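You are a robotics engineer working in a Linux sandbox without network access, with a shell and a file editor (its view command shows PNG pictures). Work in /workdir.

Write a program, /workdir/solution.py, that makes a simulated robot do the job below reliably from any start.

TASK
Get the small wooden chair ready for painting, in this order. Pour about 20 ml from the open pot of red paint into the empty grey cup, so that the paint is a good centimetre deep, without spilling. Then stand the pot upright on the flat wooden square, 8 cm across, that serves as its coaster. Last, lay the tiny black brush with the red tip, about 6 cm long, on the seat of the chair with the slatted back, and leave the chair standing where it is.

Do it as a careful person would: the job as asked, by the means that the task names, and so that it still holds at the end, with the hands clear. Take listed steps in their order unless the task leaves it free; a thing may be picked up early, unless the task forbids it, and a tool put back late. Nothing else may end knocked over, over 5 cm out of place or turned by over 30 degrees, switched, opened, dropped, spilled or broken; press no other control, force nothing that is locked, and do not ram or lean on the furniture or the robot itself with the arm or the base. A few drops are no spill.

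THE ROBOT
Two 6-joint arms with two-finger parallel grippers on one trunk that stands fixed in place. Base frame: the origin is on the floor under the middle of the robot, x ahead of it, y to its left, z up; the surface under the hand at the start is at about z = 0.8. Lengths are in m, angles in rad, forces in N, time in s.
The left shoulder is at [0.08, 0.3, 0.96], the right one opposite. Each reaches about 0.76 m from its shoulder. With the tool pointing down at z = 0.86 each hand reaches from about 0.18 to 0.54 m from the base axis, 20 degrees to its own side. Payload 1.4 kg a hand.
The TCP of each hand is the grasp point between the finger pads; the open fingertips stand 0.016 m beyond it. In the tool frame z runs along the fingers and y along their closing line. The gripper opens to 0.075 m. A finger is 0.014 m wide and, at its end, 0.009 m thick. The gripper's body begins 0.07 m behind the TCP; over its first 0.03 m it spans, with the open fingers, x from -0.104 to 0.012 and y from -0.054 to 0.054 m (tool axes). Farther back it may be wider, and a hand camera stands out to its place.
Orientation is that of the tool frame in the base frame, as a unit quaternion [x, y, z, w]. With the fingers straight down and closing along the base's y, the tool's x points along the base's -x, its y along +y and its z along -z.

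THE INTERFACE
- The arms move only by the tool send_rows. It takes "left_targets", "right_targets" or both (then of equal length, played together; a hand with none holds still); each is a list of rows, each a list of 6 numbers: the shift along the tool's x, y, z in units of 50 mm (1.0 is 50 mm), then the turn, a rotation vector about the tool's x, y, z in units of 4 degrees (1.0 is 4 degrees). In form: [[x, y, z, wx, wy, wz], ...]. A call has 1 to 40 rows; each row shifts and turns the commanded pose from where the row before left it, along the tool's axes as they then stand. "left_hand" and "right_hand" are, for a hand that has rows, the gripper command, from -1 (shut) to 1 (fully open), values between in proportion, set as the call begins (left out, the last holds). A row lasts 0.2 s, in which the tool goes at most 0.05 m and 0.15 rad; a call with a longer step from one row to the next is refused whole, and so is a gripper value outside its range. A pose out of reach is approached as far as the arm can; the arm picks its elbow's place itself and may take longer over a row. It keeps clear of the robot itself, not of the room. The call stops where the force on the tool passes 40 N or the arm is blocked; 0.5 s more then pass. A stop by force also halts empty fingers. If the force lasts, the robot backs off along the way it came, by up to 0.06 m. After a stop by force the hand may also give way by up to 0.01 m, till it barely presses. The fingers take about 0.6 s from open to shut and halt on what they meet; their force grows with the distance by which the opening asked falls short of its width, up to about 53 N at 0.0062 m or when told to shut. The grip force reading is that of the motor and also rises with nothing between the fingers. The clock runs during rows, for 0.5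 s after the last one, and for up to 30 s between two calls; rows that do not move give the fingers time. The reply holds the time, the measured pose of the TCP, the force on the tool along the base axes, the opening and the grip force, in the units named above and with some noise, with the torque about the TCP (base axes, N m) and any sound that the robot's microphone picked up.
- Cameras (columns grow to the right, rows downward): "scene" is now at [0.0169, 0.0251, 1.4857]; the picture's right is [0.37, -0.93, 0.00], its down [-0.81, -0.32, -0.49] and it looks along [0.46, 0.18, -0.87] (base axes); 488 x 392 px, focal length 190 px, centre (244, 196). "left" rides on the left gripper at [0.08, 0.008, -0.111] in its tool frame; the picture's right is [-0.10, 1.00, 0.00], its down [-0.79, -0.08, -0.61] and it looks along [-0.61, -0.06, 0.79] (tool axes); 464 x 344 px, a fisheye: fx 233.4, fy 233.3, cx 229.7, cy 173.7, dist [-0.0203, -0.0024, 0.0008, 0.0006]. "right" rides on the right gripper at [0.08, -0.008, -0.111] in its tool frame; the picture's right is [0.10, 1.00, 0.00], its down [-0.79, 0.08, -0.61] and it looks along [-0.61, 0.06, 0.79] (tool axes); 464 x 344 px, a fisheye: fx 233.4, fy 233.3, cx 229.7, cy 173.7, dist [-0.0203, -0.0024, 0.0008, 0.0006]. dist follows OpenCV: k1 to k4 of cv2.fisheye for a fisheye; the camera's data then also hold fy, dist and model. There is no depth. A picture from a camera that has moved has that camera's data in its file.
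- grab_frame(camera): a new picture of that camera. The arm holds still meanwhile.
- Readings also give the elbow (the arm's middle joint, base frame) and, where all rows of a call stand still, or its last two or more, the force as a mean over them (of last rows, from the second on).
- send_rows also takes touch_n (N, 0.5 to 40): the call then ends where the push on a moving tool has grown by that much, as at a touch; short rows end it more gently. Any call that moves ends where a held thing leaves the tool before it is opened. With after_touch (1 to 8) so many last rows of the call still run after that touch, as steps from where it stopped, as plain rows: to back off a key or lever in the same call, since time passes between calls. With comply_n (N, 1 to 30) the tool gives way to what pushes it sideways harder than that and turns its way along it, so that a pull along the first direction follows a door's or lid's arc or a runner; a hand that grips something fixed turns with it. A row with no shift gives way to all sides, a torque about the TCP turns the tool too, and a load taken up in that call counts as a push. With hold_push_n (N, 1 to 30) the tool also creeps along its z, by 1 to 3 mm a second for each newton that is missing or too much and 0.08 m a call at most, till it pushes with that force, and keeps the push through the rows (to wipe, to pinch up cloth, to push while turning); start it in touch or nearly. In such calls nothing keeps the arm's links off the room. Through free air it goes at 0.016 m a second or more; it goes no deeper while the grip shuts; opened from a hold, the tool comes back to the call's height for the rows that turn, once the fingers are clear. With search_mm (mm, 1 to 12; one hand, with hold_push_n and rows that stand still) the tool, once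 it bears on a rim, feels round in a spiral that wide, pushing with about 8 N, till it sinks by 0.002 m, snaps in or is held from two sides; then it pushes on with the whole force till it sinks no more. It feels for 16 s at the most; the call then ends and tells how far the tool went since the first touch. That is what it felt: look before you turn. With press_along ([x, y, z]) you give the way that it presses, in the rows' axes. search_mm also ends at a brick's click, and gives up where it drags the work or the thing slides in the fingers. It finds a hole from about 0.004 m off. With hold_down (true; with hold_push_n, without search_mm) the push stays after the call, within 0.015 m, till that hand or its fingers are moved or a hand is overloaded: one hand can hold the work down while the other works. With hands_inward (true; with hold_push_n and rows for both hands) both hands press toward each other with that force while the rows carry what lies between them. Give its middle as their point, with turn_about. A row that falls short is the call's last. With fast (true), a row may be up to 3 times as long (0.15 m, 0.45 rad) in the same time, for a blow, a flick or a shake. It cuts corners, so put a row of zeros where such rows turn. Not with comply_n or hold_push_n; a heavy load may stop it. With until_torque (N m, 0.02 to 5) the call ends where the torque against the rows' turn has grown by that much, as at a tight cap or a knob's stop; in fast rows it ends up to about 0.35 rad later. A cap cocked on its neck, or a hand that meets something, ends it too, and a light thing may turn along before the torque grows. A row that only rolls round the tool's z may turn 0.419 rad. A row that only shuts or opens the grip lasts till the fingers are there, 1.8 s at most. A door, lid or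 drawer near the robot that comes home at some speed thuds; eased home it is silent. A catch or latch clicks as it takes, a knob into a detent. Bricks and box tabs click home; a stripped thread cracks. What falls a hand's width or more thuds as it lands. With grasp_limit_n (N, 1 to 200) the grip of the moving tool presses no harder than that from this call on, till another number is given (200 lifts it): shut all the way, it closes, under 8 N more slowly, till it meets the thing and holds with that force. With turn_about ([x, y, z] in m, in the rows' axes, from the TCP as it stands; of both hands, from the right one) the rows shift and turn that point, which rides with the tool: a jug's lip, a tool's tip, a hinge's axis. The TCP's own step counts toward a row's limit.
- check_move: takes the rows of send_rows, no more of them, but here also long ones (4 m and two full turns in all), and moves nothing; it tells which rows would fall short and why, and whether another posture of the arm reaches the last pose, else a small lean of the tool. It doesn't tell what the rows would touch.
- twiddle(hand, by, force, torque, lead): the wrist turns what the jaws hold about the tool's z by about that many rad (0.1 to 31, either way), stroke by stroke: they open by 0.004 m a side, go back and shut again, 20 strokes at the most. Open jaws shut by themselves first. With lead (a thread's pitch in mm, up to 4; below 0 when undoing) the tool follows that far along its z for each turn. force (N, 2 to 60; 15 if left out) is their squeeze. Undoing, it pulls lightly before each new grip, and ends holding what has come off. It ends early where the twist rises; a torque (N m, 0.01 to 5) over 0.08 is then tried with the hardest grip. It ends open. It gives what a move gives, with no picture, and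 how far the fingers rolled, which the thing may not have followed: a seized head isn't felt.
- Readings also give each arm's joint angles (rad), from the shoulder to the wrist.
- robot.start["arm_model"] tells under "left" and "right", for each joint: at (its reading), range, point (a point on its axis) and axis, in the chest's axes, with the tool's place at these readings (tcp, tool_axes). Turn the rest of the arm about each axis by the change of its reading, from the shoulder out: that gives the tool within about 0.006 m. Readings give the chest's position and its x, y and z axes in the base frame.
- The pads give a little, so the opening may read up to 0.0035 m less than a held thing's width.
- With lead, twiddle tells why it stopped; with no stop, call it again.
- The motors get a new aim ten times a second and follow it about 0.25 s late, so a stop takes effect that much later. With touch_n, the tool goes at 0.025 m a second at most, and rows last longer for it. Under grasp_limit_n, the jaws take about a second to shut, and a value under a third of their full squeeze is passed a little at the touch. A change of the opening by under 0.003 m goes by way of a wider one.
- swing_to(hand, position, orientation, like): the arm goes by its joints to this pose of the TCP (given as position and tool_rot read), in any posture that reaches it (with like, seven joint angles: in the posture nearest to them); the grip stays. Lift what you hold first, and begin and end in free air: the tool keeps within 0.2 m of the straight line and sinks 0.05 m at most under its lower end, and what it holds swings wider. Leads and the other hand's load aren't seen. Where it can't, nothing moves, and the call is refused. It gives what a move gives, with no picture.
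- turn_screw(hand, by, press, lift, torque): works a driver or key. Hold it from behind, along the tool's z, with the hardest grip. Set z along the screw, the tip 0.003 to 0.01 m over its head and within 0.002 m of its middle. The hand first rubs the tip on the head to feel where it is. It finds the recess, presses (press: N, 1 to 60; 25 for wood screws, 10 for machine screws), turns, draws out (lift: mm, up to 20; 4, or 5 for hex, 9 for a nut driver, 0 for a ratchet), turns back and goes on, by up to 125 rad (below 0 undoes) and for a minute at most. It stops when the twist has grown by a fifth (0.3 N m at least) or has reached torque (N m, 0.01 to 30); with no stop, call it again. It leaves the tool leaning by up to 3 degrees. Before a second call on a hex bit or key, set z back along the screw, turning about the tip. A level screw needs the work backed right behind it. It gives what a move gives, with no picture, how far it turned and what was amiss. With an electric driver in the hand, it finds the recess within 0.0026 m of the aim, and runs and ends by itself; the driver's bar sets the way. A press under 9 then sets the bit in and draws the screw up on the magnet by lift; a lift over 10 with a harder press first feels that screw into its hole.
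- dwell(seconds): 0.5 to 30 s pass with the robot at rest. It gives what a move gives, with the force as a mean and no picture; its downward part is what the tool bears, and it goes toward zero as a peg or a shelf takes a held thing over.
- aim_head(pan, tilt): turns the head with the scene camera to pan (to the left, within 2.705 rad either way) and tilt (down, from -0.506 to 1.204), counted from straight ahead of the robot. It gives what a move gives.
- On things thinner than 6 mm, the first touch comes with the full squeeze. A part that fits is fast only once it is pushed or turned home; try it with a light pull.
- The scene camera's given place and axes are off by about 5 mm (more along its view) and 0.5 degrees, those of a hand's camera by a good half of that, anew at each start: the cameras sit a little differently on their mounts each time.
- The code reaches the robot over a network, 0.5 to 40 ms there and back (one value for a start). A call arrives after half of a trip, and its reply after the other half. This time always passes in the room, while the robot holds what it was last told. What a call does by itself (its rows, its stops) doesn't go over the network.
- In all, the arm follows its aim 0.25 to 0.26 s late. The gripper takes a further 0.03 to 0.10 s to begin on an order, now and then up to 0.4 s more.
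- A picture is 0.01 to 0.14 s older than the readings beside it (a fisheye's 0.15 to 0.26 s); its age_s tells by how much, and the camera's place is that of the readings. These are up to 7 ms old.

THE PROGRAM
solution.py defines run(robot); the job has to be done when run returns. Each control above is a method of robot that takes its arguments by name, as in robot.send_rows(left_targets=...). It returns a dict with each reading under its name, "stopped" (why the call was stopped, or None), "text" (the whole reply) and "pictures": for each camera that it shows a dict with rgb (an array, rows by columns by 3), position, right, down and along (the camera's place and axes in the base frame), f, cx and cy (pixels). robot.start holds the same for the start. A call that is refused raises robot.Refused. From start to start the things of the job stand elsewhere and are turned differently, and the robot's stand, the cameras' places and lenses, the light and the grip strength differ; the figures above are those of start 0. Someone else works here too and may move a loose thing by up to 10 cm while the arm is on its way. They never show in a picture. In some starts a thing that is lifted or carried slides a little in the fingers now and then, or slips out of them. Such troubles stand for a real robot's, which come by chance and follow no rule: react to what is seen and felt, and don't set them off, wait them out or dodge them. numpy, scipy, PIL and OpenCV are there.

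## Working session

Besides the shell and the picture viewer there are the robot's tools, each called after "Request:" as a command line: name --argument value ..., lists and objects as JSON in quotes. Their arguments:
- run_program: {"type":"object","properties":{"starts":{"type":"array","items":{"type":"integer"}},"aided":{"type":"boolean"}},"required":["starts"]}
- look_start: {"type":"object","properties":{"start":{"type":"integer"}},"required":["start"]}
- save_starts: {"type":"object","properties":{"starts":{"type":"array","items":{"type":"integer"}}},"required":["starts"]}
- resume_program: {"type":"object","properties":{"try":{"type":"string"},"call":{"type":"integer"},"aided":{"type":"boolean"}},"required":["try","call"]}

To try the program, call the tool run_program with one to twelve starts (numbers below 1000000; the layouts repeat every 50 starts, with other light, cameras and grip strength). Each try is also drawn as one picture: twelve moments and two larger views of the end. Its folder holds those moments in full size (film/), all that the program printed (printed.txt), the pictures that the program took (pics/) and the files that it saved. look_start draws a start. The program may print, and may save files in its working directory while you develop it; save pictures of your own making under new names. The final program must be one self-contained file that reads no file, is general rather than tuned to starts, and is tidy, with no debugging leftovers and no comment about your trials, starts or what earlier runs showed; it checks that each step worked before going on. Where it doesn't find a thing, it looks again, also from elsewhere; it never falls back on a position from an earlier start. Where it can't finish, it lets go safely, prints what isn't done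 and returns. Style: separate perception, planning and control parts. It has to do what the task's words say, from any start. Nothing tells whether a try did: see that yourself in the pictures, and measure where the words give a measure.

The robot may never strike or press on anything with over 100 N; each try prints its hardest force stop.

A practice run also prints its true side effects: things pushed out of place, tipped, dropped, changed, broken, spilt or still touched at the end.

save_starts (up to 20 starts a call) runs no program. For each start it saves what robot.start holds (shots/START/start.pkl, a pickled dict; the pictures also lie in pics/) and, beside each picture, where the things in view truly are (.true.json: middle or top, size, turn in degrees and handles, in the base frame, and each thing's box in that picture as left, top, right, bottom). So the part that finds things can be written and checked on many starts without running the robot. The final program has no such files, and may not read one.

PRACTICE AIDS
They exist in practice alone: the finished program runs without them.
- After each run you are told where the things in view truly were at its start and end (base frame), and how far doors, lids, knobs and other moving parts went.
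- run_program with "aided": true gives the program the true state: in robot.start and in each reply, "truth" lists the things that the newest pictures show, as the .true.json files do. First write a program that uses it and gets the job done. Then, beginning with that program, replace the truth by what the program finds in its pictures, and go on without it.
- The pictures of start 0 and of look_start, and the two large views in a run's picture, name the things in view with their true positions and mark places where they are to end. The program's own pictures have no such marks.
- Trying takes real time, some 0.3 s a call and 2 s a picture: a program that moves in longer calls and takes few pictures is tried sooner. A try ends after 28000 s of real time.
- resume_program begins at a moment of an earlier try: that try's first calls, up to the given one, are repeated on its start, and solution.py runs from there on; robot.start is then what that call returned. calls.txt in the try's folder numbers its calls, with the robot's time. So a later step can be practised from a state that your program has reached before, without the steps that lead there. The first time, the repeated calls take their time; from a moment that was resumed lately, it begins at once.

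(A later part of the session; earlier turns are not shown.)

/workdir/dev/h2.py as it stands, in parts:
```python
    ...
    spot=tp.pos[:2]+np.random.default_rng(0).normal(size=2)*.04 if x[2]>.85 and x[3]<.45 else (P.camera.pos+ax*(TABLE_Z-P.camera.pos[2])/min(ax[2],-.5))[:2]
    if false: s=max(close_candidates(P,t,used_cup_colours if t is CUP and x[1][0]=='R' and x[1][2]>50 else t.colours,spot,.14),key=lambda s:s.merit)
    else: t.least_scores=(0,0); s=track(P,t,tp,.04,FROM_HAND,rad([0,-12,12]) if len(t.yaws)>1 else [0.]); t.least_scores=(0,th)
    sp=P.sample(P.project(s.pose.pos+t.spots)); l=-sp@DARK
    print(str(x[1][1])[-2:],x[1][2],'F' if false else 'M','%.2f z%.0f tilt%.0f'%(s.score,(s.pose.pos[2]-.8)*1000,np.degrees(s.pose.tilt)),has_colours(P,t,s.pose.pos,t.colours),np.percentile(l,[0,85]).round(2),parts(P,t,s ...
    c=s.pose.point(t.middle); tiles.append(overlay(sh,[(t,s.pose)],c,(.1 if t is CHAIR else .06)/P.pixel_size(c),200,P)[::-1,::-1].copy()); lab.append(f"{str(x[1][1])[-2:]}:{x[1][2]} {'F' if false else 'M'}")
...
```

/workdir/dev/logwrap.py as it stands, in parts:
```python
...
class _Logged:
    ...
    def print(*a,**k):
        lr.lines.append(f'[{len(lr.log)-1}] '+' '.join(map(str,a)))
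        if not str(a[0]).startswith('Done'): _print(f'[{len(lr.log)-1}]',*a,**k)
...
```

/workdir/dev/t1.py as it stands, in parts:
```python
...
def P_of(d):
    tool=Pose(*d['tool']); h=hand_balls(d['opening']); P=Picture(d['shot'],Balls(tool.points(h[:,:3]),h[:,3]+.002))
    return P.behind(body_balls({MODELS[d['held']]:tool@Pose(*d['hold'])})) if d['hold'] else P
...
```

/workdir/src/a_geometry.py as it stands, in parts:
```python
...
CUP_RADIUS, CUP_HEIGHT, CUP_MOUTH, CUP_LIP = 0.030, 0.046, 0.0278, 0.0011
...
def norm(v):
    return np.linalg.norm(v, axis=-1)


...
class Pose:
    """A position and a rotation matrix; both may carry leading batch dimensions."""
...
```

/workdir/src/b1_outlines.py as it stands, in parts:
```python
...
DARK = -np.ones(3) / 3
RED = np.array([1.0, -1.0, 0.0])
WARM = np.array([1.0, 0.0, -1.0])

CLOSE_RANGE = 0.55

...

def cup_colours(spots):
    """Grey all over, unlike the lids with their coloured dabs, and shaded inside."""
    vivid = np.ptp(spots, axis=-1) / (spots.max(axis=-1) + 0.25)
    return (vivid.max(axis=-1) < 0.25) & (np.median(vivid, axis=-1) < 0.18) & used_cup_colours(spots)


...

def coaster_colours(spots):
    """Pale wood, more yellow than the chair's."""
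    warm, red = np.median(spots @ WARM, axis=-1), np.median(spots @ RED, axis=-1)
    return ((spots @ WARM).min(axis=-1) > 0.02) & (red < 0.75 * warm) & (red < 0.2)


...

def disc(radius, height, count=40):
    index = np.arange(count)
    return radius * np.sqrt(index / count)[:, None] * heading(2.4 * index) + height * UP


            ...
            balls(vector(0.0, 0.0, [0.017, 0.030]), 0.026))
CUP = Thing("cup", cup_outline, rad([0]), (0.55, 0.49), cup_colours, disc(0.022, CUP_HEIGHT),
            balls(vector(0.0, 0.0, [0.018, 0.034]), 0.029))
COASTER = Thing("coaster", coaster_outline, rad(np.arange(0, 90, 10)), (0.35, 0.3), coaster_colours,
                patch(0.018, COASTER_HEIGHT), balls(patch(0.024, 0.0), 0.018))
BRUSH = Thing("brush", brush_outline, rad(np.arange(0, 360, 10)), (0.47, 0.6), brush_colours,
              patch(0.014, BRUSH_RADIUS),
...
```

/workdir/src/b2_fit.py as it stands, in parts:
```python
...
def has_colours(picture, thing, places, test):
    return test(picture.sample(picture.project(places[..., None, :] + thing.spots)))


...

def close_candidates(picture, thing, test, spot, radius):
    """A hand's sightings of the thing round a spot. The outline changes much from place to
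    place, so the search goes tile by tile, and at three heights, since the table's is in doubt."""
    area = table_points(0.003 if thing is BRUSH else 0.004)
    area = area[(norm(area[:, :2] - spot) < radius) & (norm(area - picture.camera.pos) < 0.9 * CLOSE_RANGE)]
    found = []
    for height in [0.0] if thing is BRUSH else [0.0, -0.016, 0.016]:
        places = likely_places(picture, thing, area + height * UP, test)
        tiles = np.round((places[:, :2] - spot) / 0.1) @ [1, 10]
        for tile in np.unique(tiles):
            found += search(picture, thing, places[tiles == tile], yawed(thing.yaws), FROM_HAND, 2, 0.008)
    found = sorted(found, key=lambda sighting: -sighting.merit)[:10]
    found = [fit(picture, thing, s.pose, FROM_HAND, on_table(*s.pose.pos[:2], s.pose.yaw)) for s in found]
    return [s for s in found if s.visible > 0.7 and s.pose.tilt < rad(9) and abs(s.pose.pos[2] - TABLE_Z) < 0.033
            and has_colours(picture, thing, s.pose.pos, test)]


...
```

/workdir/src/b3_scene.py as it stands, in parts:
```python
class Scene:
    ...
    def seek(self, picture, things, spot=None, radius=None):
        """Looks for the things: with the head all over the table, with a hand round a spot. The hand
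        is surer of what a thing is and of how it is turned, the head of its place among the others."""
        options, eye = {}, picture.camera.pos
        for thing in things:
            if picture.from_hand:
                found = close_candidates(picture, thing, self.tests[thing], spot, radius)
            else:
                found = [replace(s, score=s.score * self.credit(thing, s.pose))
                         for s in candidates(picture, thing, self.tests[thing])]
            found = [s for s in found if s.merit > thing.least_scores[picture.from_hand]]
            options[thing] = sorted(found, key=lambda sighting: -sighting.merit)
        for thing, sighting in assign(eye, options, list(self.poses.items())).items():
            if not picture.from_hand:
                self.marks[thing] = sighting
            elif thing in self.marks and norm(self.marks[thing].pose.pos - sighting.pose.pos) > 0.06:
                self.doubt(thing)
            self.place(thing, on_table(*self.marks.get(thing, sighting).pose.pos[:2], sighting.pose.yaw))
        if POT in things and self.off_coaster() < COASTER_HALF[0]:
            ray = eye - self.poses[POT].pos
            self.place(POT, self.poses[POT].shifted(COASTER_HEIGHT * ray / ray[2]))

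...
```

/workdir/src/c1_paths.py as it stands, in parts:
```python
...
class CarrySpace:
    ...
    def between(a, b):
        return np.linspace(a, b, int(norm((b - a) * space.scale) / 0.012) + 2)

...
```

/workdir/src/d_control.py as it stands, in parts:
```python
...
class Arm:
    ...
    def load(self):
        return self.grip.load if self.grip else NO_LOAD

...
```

View /workdir/pics/a.png

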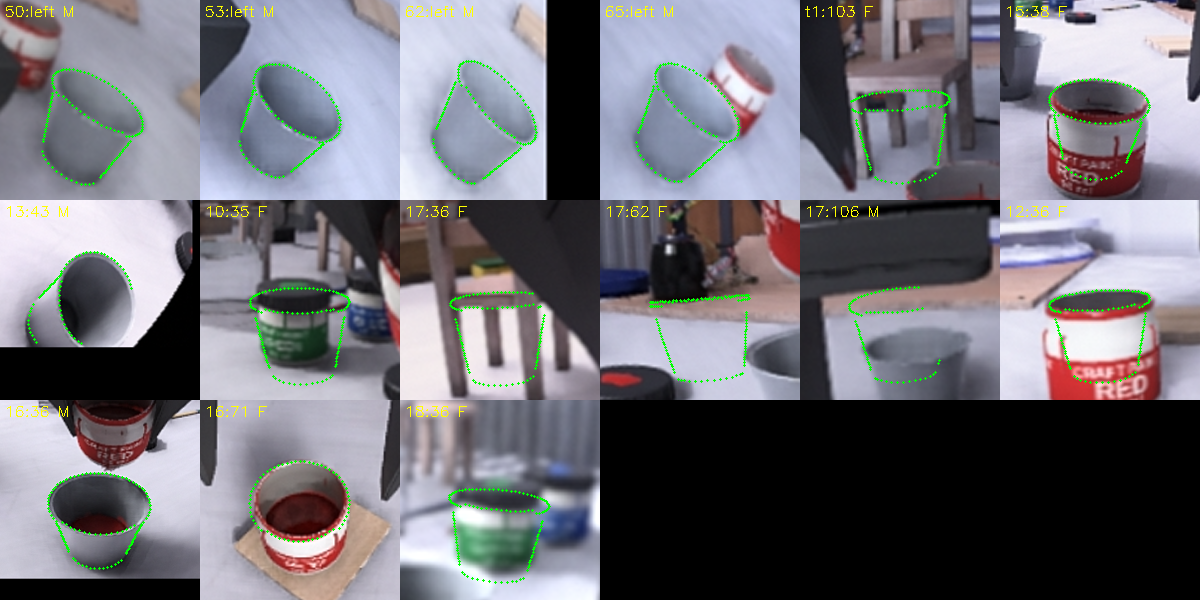

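```bash
cd /workdir && python - <<'EOF'
from dev.ed import *
between('b1_outlines.py','def cup_colours','def coaster_colours','''def vividness(spots):
    return np.ptp(spots, axis=-1) / (spots.max(axis=-1) + 0.25)


def cup_colours(spots):
    """A mouth that is grey all over, unlike the lids with their coloured dabs."""
    vivid = vividness(spots[..., :DISC_SPOTS, :])
    return (vivid.max(axis=-1) < 0.25) & (np.median(vivid, axis=-1) < 0.18) & used_cup_colours(spots)


def used_cup_colours(spots):
    """A mouth that is shaded but not black, with neither green nor blue in it."""
    mouth = spots[..., :DISC_SPOTS, :]
    darkest, lighter = np.percentile(-mouth @ DARK, [0, 85], axis=-1)
    return ((mouth @ RED).min(axis=-1) > -0.08) & (darkest < 0.38) & (lighter > 0.24)


def close_cup_colours(spots):
    """Grey from mouth to foot, but for some paint."""
    grey = (vividness(spots) < 0.19) & (spots @ WARM < 0.06)
    paint = spots @ RED > 0.4 * spots[..., 0]
    lighter = np.percentile(-spots[..., :DISC_SPOTS, :] @ DARK, 85, axis=-1)
    return (np.mean(grey | paint, axis=-1) > 0.88) & (np.mean(grey, axis=-1) > 0.6) & (lighter > 0.18)


''')
sub('b1_outlines.py','''def disc(radius, height, count=40):
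    index = np.arange(count)
    return radius * np.sqrt(index / count)[:, None]''','''def disc(radius, height):
    index = np.arange(DISC_SPOTS)
    return radius * np.sqrt(index / DISC_SPOTS)[:, None]''')
sub('b1_outlines.py','CLOSE_RANGE = 0.55','CLOSE_RANGE, DISC_SPOTS = 0.55, 40')
sub('b1_outlines.py','cup_colours, disc(0.022, CUP_HEIGHT),\n','cup_colours,\n            np.vstack([disc(0.022, CUP_HEIGHT), disc(0.016, 0.012)]),\n')
sub('b1_outlines.py','(0.47, 0.6), brush','(0.47, 0.65), brush')
sub('b2_fit.py','def close_candidates(picture, thing, test, spot, radius):','def close_candidates(picture, thing, spot, radius):')
sub('b2_fit.py','''    found = []
    for height''','''    test, found = close_cup_colours if thing is CUP else thing.colours, []
    for height''')
sub('b3_scene.py','close_candidates(picture, thing, self.tests[thing], spot, radius)','close_candidates(picture, thing, spot, radius)')
import re
for f in ('dev/h1.py','dev/h2.py'):
    s=open(f).read(); s=re.sub(r"close_candidates\(P,t,used_cup_colours if .*? else t.colours,","close_candidates(P,t,",s); s=s.replace('s.pose.pos,t.colours)','s.pose.pos,close_cup_colours if t is CUP else t.colours)'); open(f,'w').write(s)
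EOF
cat > dev/x.py <<'EOF'
from dev.c2 import *
O=pickle.load(open('dev/cupfit.pkl','rb')); bad=[];n=0
for k,d in enumerate(D):
    if d['run'][:3] in('008','010','011') and d['got'] is not None:
        pose=Pose(*O[k][1][:2]); P=P_of(d)
        if norm(P.camera.pos-pose.pos)<.2: continue
        n+=1
        if not has_colours(P,CUP,pose.pos,close_cup_colours): bad.append(k)
print(n,bad)
EOF
export OMP_NUM_THREADS=1 OPENBLAS_NUM_THREADS=1; python -m dev.x; time python -m dev.h1 cup
```

```text
35 []
cup 60 visible 27 found 21 [0.283 0.53  0.671] t 1.9
  missed 63:right(0.49) t1:296(0.31) 13:43(0.00) 17:106(0.48) 12:89(0.20) 18:88(0.24)
  false 63:right(0.61 t mixing cup 91 v1.0) 15:38(0.63 t mixing cup 99 v1.0) 17:36(0.57 of red paint 44 v1.0) 17:62(0.64 he red paint 27 v1.0) 17:106(0.50 t mixing cup 72 v0.8) 12:36(0.67 seat blank 52 v1.0)
real	1m1.349s
user	1m56.847s
sys	0m2.220s
```

```bash
cd /workdir && ls && wc -l src/* && cat dev/build.sh && cat src/e_task.py
```

```text
dev
pics
runs
shots
solution.py
src
start0
tools.py
  293 src/a_geometry.py
  280 src/b1_outlines.py
  254 src/b2_fit.py
   75 src/b3_scene.py
  213 src/c1_paths.py
  238 src/c2_plans.py
  168 src/d_control.py
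  406 src/e_task.py
 1927 total
#!/bin/bash
cd /workdir
if [ "$1" = final ]; then cat src/[a-e]*.py | grep -v '^ *note(' > solution.py; else cat src/[a-e]*.py dev/logwrap.py > solution.py; fi
python -c "import ast;ast.parse(open('solution.py').read())" && wc -l solution.py


# ======================================================================================
# The job: looking, fetching, pouring and putting down, each checked before the next
# ======================================================================================

HEAD_AIMS = ((0.1, 0.62), (0.15, 0.93), (-0.4, 0.7), (0.6, 0.7))
SEARCH_SPOTS = ((0.5, 0.14), (0.5, -0.08), (0.48, 0.36), (0.66, 0.22), (0.66, 0.0), (0.45, -0.28), (0.64, -0.22))
SQUEEZE = {POT: 30.0, BRUSH: 20.0}
HELD_OPENING = {POT: (0.040, 0.052), BRUSH: (0.0012, 0.008)}
WANTED_ML, LEAST_ML, TRIES = 20.0, 15.0, 8


class Job:
    def __init__(self, robot):
        self.robot = robot
        self.arms = {side: Arm(robot, side) for side in SIDES}
        self.scene = Scene()
        self.planner = Planner(self.scene)
        self.aim = None
        self.most_tilt, self.surplus = FIRST_DROP_TILT, 0.0

    # ---- looking ---------------------------------------------------------------------

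    def head_picture(self, aim):
        if aim != self.aim:
            self.robot.aim_head(pan=aim[0], tilt=aim[1])
            self.aim = aim
        screens = sum((arm_obstacle(arm.side, arm.joints, arm.opening, arm.load)
                       for arm in self.arms.values()), NO_BALLS)
        return Picture(self.robot.grab_frame(camera="scene")["pictures"]["scene"], screens)

    def hand_picture(self, arm):
        hand = hand_balls(arm.opening)
        screens = Balls(arm.pose.points(hand[:, :3]), hand[:, 3] + 0.002)
        return Picture(self.robot.grab_frame(camera=arm.side)["pictures"][arm.side], screens)

    def missing(self, things=THINGS):
        held = [arm.grip.thing for arm in self.arms.values() if arm.grip]
        return [thing for thing in things if thing not in self.scene.poses and thing not in held]

    def look_down(self, things, spot, radius):
        """Seeks things with a free hand's camera from above a spot of the table."""
        rating, tool, arm = max(((*self.planner.vantage(arm.side, spot), arm) for arm in self.arms.values()
                                 if not arm.grip), key=lambda option: option[0])
        if rating > 0.05:
            self.travel(arm, tool)
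            picture = self.hand_picture(arm)
            self.park()
            self.scene.seek(picture, things, spot, radius)

    def inspect(self, thing):
        """Checks from right above what has been taken for a thing from afar."""
        self.look_down([thing], self.scene.poses.pop(thing).pos[:2], 0.08)
        if thing not in self.scene.poses:
            self.scene.doubt(thing)

    def look_round(self, needed):
        """Seeks with the head; returns a picture of the table with no arm in it, if it took one."""
        overview = None
        for aim in HEAD_AIMS[:1] + HEAD_AIMS:
            picture = self.head_picture(aim)
            if aim == HEAD_AIMS[0]:
                self.scene.follow(picture)
            if all(arm.parked for arm in self.arms.values()):
                overview, sought = overview or picture, self.missing()
                self.scene.seek(picture, sought)
                if CHAIR in sought and CHAIR in self.scene.poses:
                    note("scene", self.scene.poses)
                    self.inspect(CHAIR)
            if not self.missing(needed):
                break
            self.park()
        return overview

    def survey(self, *needed):
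        """Brings the scene up to date, looking again and from elsewhere for the needed things."""
        needed += (CHAIR,)
        overview = self.look_round(needed)
        for spot in SEARCH_SPOTS:
            sought = self.missing(needed)
            if not sought:
                break
            self.look_down(sought, spot, 0.16)
            for thing in sought:
                if thing in self.scene.poses and norm(self.scene.poses[thing].pos[:2] - spot) > 0.1:
                    self.inspect(thing)
        note("scene", self.scene.poses)
        if overview:
            self.scene.map_ground(overview)
        if self.missing(needed):
            self.scene.doubted.clear()
            self.withdraw()
            raise Trouble(f"the {self.missing(needed)[0].name} is nowhere to be seen")

    def sight(self, arm, thing, expected, reach, picture, turns=(0.0,), least_visible=0.0):
        """The thing's pose as this arm's readings would have it, or None if it is not there."""
        shift = expected.pos - self.scene.poses[thing].pos
        others = {other: pose.shifted(shift) for other, pose in self.scene.poses.items()
                  if other is not thing and pose.pos[2] > self.scene.poses[thing].pos[2] - 0.004}
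        sighting = track(picture.behind(body_balls(others) + arm.held), thing, expected, reach, FROM_HAND, turns)
        note("sight", thing, expected, sighting, arm)
        return sighting.pose if sighting and sighting.visible > least_visible else None

    def recognise(self, arm, thing, picture):
        """The first close look at a thing: it must be the right one, and stand as was planned for."""
        planned = self.scene.poses[thing]
        seen = self.sight(arm, thing, planned, 0.04, picture, rad([0, -12, 12] if len(thing.yaws) > 1 else [0]), 0.5)
        if seen is None or norm(seen.pos - planned.pos) > 0.05:
            return None
        return seen if thing is not CUP or has_colours(picture, CUP, seen.pos, close_cup_colours) else None

    def place_neighbours(self, arm, landmark, picture):
        """Places the tall things beside a landmark by the look that has just placed that."""
        correction = self.scene.corrections[landmark][arm.side]
        for thing, planned in list(self.scene.poses.items()):
            if thing in (POT, CUP, CHAIR) and 0.0 < norm(planned.pos - self.scene.poses[landmark].pos) < 0.18:
                seen = self.sight(arm, thing, correction @ planned, 0.026, picture, least_visible=0.65)
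                if seen and norm(seen.pos - correction.point(planned.pos)) < 0.035:
                    middle = (correction.inverse() @ seen).point(thing.middle)
                    self.scene.place(thing, Pose(vector(*middle[:2], planned.pos[2]), correction.rot.T @ seen.rot))

    def check_hold(self, arm, picture=None):
        """Checks that the fingers hold their thing, and measures how the pot lies in them."""
        grip = arm.grip
        low, high = HELD_OPENING[grip.thing]
        if not low < arm.opening < high:
            arm.grip = None
            raise Trouble(f"the {grip.thing.name} is not in the hand")
        if grip.thing is POT:
            sighting = track(picture or self.hand_picture(arm), POT, arm.pose @ grip.hold, 0.012, IN_HAND)
            note("hold", grip.thing, arm.pose @ grip.hold, sighting, arm)
            if sighting:
                grip.hold = arm.pose.inverse() @ sighting.pose

    # ---- moving ----------------------------------------------------------------------

    def travel(self, arm, goal, pace=None):
        """Takes the hand to a pose in free air, with as much room as can be had."""
        space = CarrySpace(arm.side, arm.grip.hold) if arm.holds_pot else JointSpace(arm.side)
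        checker = self.planner.checker(arm.side, arm.opening, arm.load)
        checker.obstacles += [arm_obstacle(other.side, other.joints, other.opening)
                              for other in self.arms.values() if other is not arm]
        for margin in (0.045, 0.033, 0.02, 0.008):
            path = plan_path(space, checker, arm.pose, goal, margin, arm.offset)
            if path is not None:
                note("travel", margin * 1000, checker.clearance(path, arm.offset).min() * 1000, checker.clearance(path, arm.offset)[-1] * 1000)
                return arm.follow(path, pace or (CARRY if arm.grip else BRISK))
        raise Trouble(f"there is no free way for the {arm.side} arm")

    def park(self):
        """Takes both arms out of the head camera's view, with what they hold."""
        for arm in self.arms.values():
            if not arm.parked:
                height = min(arm.pose.pos[2] + 0.06 if CHAIR in self.scene.poses else 1.03, 1.03)
                spare = rad(30) - (arm.pose @ arm.grip.hold).tilt if arm.holds_pot else rad(50)
                arm.follow(plan_rise(arm.side, arm.pose, height, max(spare, 0.0)), CARRY if arm.grip else BRISK)
                self.travel(arm, parked_pose(arm.side, np.pi - arm.grip.hold.tilt) if arm.holds_pot
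                            else parked_pose(arm.side))
                arm.offset = np.zeros(3)

    def withdraw(self):
        """Leaves what the hands hold at a bare place and parks both arms."""
        for arm in self.arms.values():
            if arm.grip:
                self.put_on_table(arm, self.planner.setting_aside(arm.grip, arm.pose))
        self.park()

    def correct(self, arm, landmark, first):
        """Looks at a thing and notes the correction from planned poses to this arm's readings."""
        planned, corrections = self.scene.poses[landmark], self.scene.corrections[landmark]
        picture = self.hand_picture(arm)
        if arm.grip:
            self.check_hold(arm, picture)
        if first:
            seen = self.recognise(arm, landmark, picture)
        else:
            seen = self.sight(arm, landmark, corrections[arm.side] @ planned, 0.012, picture)
        if seen is None:
            (self.scene.doubt if first else self.scene.forget)(landmark)
            self.scene.seek(picture.behind(arm.held), [landmark], planned.pos[:2], 0.14)
            raise Trouble(f"the {landmark.name} is not where it was expected")
        corrections[arm.side] = seen @ planned.inverse()
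        arm.offset = arm.pose.pos - corrections[arm.side].inverse().point(arm.pose.pos)
        if first:
            self.place_neighbours(arm, landmark, picture)
        return corrections[arm.side]

    def home_in(self, grip, landmark, plan, last, lean=3.5):
        """Nears the pose that the plan chooses at a thing to within `last`, looking three times,
        and plans anew after the first look. Returns the pose and its correction."""
        def above(distance):
            return standoff(arm.side, correction @ grip.tool(pose), distance, lean * max(distance, 0.03))

        arm = self.arms[grip.side]
        pose = plan(grip)[1]
        for _ in range(3):
            self.travel(arm, self.planner.lookout(arm.side, arm.opening, arm.load, grip.tool(pose), lean * FAR))
            correction = self.correct(arm, landmark, first=True)
            earlier, (rating, pose) = pose, plan(grip, pose)
            note("replan", rating, np.degrees(turn_between(earlier, pose)))
            if rating == 0.0:
                raise Trouble(f"the {arm.side} arm cannot reach the {landmark.name} like this")
            if turn_between(earlier, pose) < rad(20):
                break
        self.travel(arm, above(NEAR), CARRY)
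        correction = self.correct(arm, landmark, first=False)
        arm.line(above(last), GENTLE)
        return pose, self.correct(arm, landmark, first=False)

    def back_off(self, arm, distance):
        arm.line(standoff(arm.side, arm.pose, distance, 3.5 * distance), CARRY)

    # ---- handling --------------------------------------------------------------------

    def pick(self, grip):
        arm, thing = self.arms[grip.side], grip.thing
        arm.set_opening(OPENINGS[thing])
        pose, correction = self.home_in(grip, thing, self.planner.picking, 0.014)
        pose = correction @ pose
        goal = standoff(arm.side, grip.tool(pose), 0.0, rad(8))
        if thing is BRUSH:
            arm.line(goal.shifted(0.006 * UP), GENTLE, 0.0015)
            if not arm.lower_until_touch(goal, 0.016):
                raise Trouble("the fingers did not meet the table")
            arm.ease(-0.0025)
        else:
            arm.line(goal, GENTLE, 0.002)
        arm.squeeze(SQUEEZE[thing])
        hold = arm.pose.inverse() @ pose if thing is POT else grip.hold
        arm.grip = replace(grip, hold=Pose(hold.pos * [1, 0, 1], grip.hold.rot), liking=1.0)
        self.scene.forget(thing)
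        arm.line(arm.pose.shifted(0.012 * UP), GENTLE)
        self.back_off(arm, 0.04)
        self.check_hold(arm)

    def put_down(self, arm, pose, correction, doubt):
        """Sets the held thing down by feel, from as much above as its height is in doubt.
        Returns the pose in which it is then seen."""
        grip = arm.grip
        goal = standoff(arm.side, grip.tool(correction @ pose), 0.0, rad(8))
        arm.line(goal.shifted(doubt * UP), GENTLE, 0.0015)
        if not arm.lower_until_touch(goal, doubt + 0.012):
            raise Trouble(f"the {grip.thing.name} met nothing to rest on")
        note("touch", (arm.pose.pos - goal.pos) * 1000)
        left_at = arm.pose @ grip.hold
        arm.ease(0.001)
        note("eased", (arm.pose.pos - goal.pos) * 1000)
        arm.let_go(min(OPENINGS[grip.thing], arm.opening + 0.014 if grip.thing is BRUSH else 1.0))
        self.scene.place(grip.thing, pose)
        self.back_off(arm, NEAR)
        expected = Pose(left_at.pos, correction.rot @ yawed(pose.yaw))
        seen = self.sight(arm, grip.thing, expected, 0.016, self.hand_picture(arm))
        self.back_off(arm, FAR - NEAR)
        if seen is None:
            self.scene.forget(grip.thing)
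            raise Trouble(f"the {grip.thing.name} is not where it was put down")
        return seen

    def put_on_table(self, arm, pose):
        self.travel(arm, standoff(arm.side, arm.grip.tool(pose), 0.07, 0.25))
        self.put_down(arm, pose, Pose(np.zeros(3)), 0.024)

    def put_on(self, thing, support, plan):
        """Fetches a thing and puts it on another; returns its pose as seen from that."""
        arm = self.fetch(thing, plan, support)
        pose, correction = self.home_in(arm.grip, support, plan, 0.02)
        seen = self.put_down(arm, pose, correction, 0.007)
        return (correction @ self.scene.poses[support]).inverse() @ seen

    def fetch(self, thing, use, needed):
        """Gets the thing into a hand in a grip that suits its use; returns that arm."""
        for _ in range(3):
            self.survey(thing, needed)
            held = next((arm.grip for arm in self.arms.values() if arm.grip), None)
            grip, stopover = self.planner.fetching(thing, use, held)
            if grip is None:
                self.park()
                for doubtful in [needed] if held else [needed, thing]:
                    self.inspect(doubtful)
                raise Trouble(f"there is no way to bring the {thing.name} to the {needed.name}")
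            note("fetch", grip, stopover)
            arm = self.arms[grip.side]
            if not held:
                self.pick(grip)
            if stopover is None:
                return arm
            self.put_on_table(arm, stopover)
            self.withdraw()
        raise Trouble(f"no grip on the {thing.name} suits its use")

    @property
    def poured(self):
        """Millilitres in the cup: what the pot cannot hold at its greatest tilt so far, plus
        what the paint's depth has shown to be in there beyond that."""
        return pot_capacity(FIRST_DROP_TILT) - pot_capacity(self.most_tilt) + self.surplus

    def tip(self, arm, cup, azimuth, goal):
        """Tips the pot over the cup, in stages between which both are sighted anew."""
        tilt = angle_between((arm.pose @ arm.grip.hold).axis(2), cup.axis(2))
        while True:
            stage = min(goal, max(tilt + rad(6), rad(35)))
            poses = pouring_pose(arm.grip, cup, azimuth, np.linspace(tilt, stage, 12)[1:])
            path = inverse(arm.side, arm.grip.tool(poses))
            reached = np.logical_and.accumulate(joint_slack(path) > 0.001)
            arm.follow(path[reached], TIPPING if stage > rad(38) else GENTLE)
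            picture = self.hand_picture(arm)
            self.check_hold(arm, picture)
            if angle_between(picture.camera.pos - cup.point(CUP.middle), cup.axis(2)) < rad(76):
                cup = blend(cup, self.sight(arm, CUP, cup, 0.01, picture) or cup, 0.5)
            tilt = angle_between((arm.pose @ arm.grip.hold).axis(2), cup.axis(2))
            self.most_tilt = max(self.most_tilt, tilt)
            note("tilt", np.degrees([stage, tilt]))
            if stage == goal or not reached[-1]:
                return cup

    def gauge(self, arm, cup, reach):
        """Checks the amount poured against the paint's depth; False where that is hidden.
        The depth is the rougher measure, so a small difference counts only in part."""
        picture = self.hand_picture(arm)
        cup = self.sight(arm, CUP, cup, reach, picture)
        depth = cup and paint_depth(picture.behind(arm.held), cup)
        if depth is not None:
            self.surplus = 0.0
            difference = millilitres(depth) - self.poured
            self.surplus = difference - np.clip(0.65 * difference, -3.5, 3.5)
        note("depth", np.degrees(self.most_tilt), self.poured, depth and millilitres(depth))
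        return depth is not None

    # ---- the three steps -------------------------------------------------------------

    def pour(self):
        arm = self.fetch(POT, self.planner.pouring, CUP)
        resting, correction = self.home_in(arm.grip, CUP, self.planner.pouring, 0.0, lean=0.0)
        cup, gauged = correction @ self.scene.poses[CUP], False
        self.scene.tests[CUP] = used_cup_colours
        for _ in range(4):
            if self.poured > WANTED_ML - 1.5 or self.most_tilt > FULLEST_TILT:
                break
            more = min(WANTED_ML - self.poured, 0.65 * WANTED_ML)
            goal = min(tilt_for_more(self.most_tilt, more), FULLEST_TILT + rad(3))
            try:
                cup = self.tip(arm, cup, resting.yaw, goal)
                arm.wait(5.0)
            finally:
                if arm.grip:
                    cup = self.tip(arm, cup, resting.yaw, resting.tilt)
            arm.wait(4.0)
            gauged = self.gauge(arm, cup, 0.008)
        arm.wait(20.0)
        arm.line(standoff(arm.side, arm.pose, NEAR, 0.0), GENTLE)
        rating, beside = self.planner.looking_into_cup(arm.grip, resting)
        if not gauged and rating > 0.0:
            self.travel(arm, correction @ arm.grip.tool(beside))
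            self.gauge(arm, cup, 0.02)
        if self.poured < LEAST_ML and self.most_tilt < FULLEST_TILT:
            raise Trouble("there is too little paint in the cup")

    def stand_pot(self):
        self.survey(POT, COASTER)
        if self.scene.off_coaster() > 0.008:
            seen = self.put_on(POT, COASTER, self.planner.standing_on_coaster)
            note("on coaster", seen.pos * 1000, np.degrees(seen.tilt))
            if np.abs(seen.pos[:2]).max() > 0.012:
                self.scene.forget(POT)
                raise Trouble("the pot stands over the coaster's edge")

    def lay_brush(self):
        seen = self.put_on(BRUSH, CHAIR, self.planner.laying_on_seat)
        note("on seat", seen.pos * 1000, np.degrees(seen.yaw))
        if np.abs(seen.pos[:2]).max() > 0.022:
            self.scene.place(BRUSH, self.scene.poses[CHAIR] @ seen)
            raise Trouble("the brush lies at the seat's edge")

    def recover(self):
        """Backs away from whatever went wrong."""
        for arm in self.arms.values():
            if arm.grip and arm.opening < HELD_OPENING[arm.grip.thing][0]:
                arm.grip = None
            if not arm.parked:
                with contextlib.suppress(Trouble):
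                    self.back_off(arm, NEAR)

    def carry_out(self, step):
        """Tries a step till it has worked or the tries are used up."""
        for _ in range(TRIES):
            try:
                if not any(arm.grip for arm in self.arms.values()):
                    self.withdraw()
                step()
                return True
            except Trouble as trouble:
                print(f"Trying again: {trouble}.")
                self.recover()
        return False


def run(robot):
    job = Job(robot)
    steps = [(job.pour, "pouring the paint"), (job.stand_pot, "standing the pot on its coaster"),
             (job.lay_brush, "laying the brush on the chair")]
    while steps and job.carry_out(steps[0][0]):
        print(f"Done: {steps.pop(0)[1]}.")
    job.carry_out(job.withdraw)
    if steps:
        print("Not done: " + "; ".join(name for _, name in steps) + ".")
```

```bash
cd /workdir && cat src/b3_scene.py
```

```text
class Scene:
    """Where the things stand that are in no hand, and what else is on the table.

    `marks` are the sightings by which the head found things. `corrections` holds, for each
    thing and arm, how that arm's readings were seen to err beside the thing.
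    """

    def __init__(self):
        self.poses, self.marks = {}, {}
        self.corrections = {thing: {} for thing in THINGS}
        self.tests = {thing: thing.colours for thing in THINGS}
        self.doubted = []
        self.ground = None

    def place(self, thing, pose):
        self.poses[thing] = Pose(pose.pos, yawed(pose.yaw))
        self.corrections[thing] = {}

    def forget(self, thing):
        self.corrections[thing] = {}
        self.marks.pop(thing, None)
        self.poses.pop(thing, None)

    def doubt(self, thing):
        """Forgets a thing that a closer look did not find, and trusts the head's sighting less."""
        if thing in self.marks:
            self.doubted.append((thing, self.marks[thing].pose))
        self.forget(thing)

    def follow(self, picture):
        """Forgets the things that the head's picture shows to have left their places."""
        for thing, mark in list(self.marks.items()):
            view = picture.behind(body_balls(self.poses, without=[thing]))
            sighting = fit(view, thing, mark.pose, ON_TABLE, reaches=(3, 2, 2))
            if sighting.visible > 0.7 and sighting.score < 0.55 * mark.score:
                self.forget(thing)

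    def credit(self, thing, pose):
        """How likely a place is: things for the job are within reach, and not where they were missed."""
        doubts = sum(thing is other and norm(place.pos - pose.pos) < 0.02 for other, place in self.doubted)
        distance = min(norm((pose.pos - shoulder_axis(side))[:2]) for side in SIDES)
        return 0.6 ** doubts * np.interp(distance, [0.66, 0.78], [1.0, 0.6])

    def seek(self, picture, things, spot=None, radius=None):
        """Looks for the things: with the head all over the table, with a hand round a spot. The hand
        is surer of what a thing is and of how it is turned, the head of its place among the others."""
        options, eye = {}, picture.camera.pos
        for thing in things:
            if picture.from_hand:
                found = close_candidates(picture, thing, spot, radius)
            else:
                found = [replace(s, score=s.score * self.credit(thing, s.pose))
                         for s in candidates(picture, thing, self.tests[thing])]
            found = [s for s in found if s.merit > thing.least_scores[picture.from_hand]]
            options[thing] = sorted(found, key=lambda sighting: -sighting.merit)
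        for thing, sighting in assign(eye, options, list(self.poses.items())).items():
            if not picture.from_hand:
                self.marks[thing] = sighting
            elif thing in self.marks and norm(self.marks[thing].pose.pos - sighting.pose.pos) > 0.06:
                self.doubt(thing)
            self.place(thing, on_table(*self.marks.get(thing, sighting).pose.pos[:2], sighting.pose.yaw))
        if POT in things and self.off_coaster() < COASTER_HALF[0]:
            ray = eye - self.poses[POT].pos
            self.place(POT, self.poses[POT].shifted(COASTER_HEIGHT * ray / ray[2]))

    def off_coaster(self):
        """How far the pot stands from the coaster's middle."""
        if POT not in self.poses or COASTER not in self.poses:
            return np.inf
        return norm((self.poses[POT].pos - self.poses[COASTER].pos)[:2])

    def map_ground(self, picture):
        self.ground = Ground(picture, body_balls(self.poses, margin=0.012))
```

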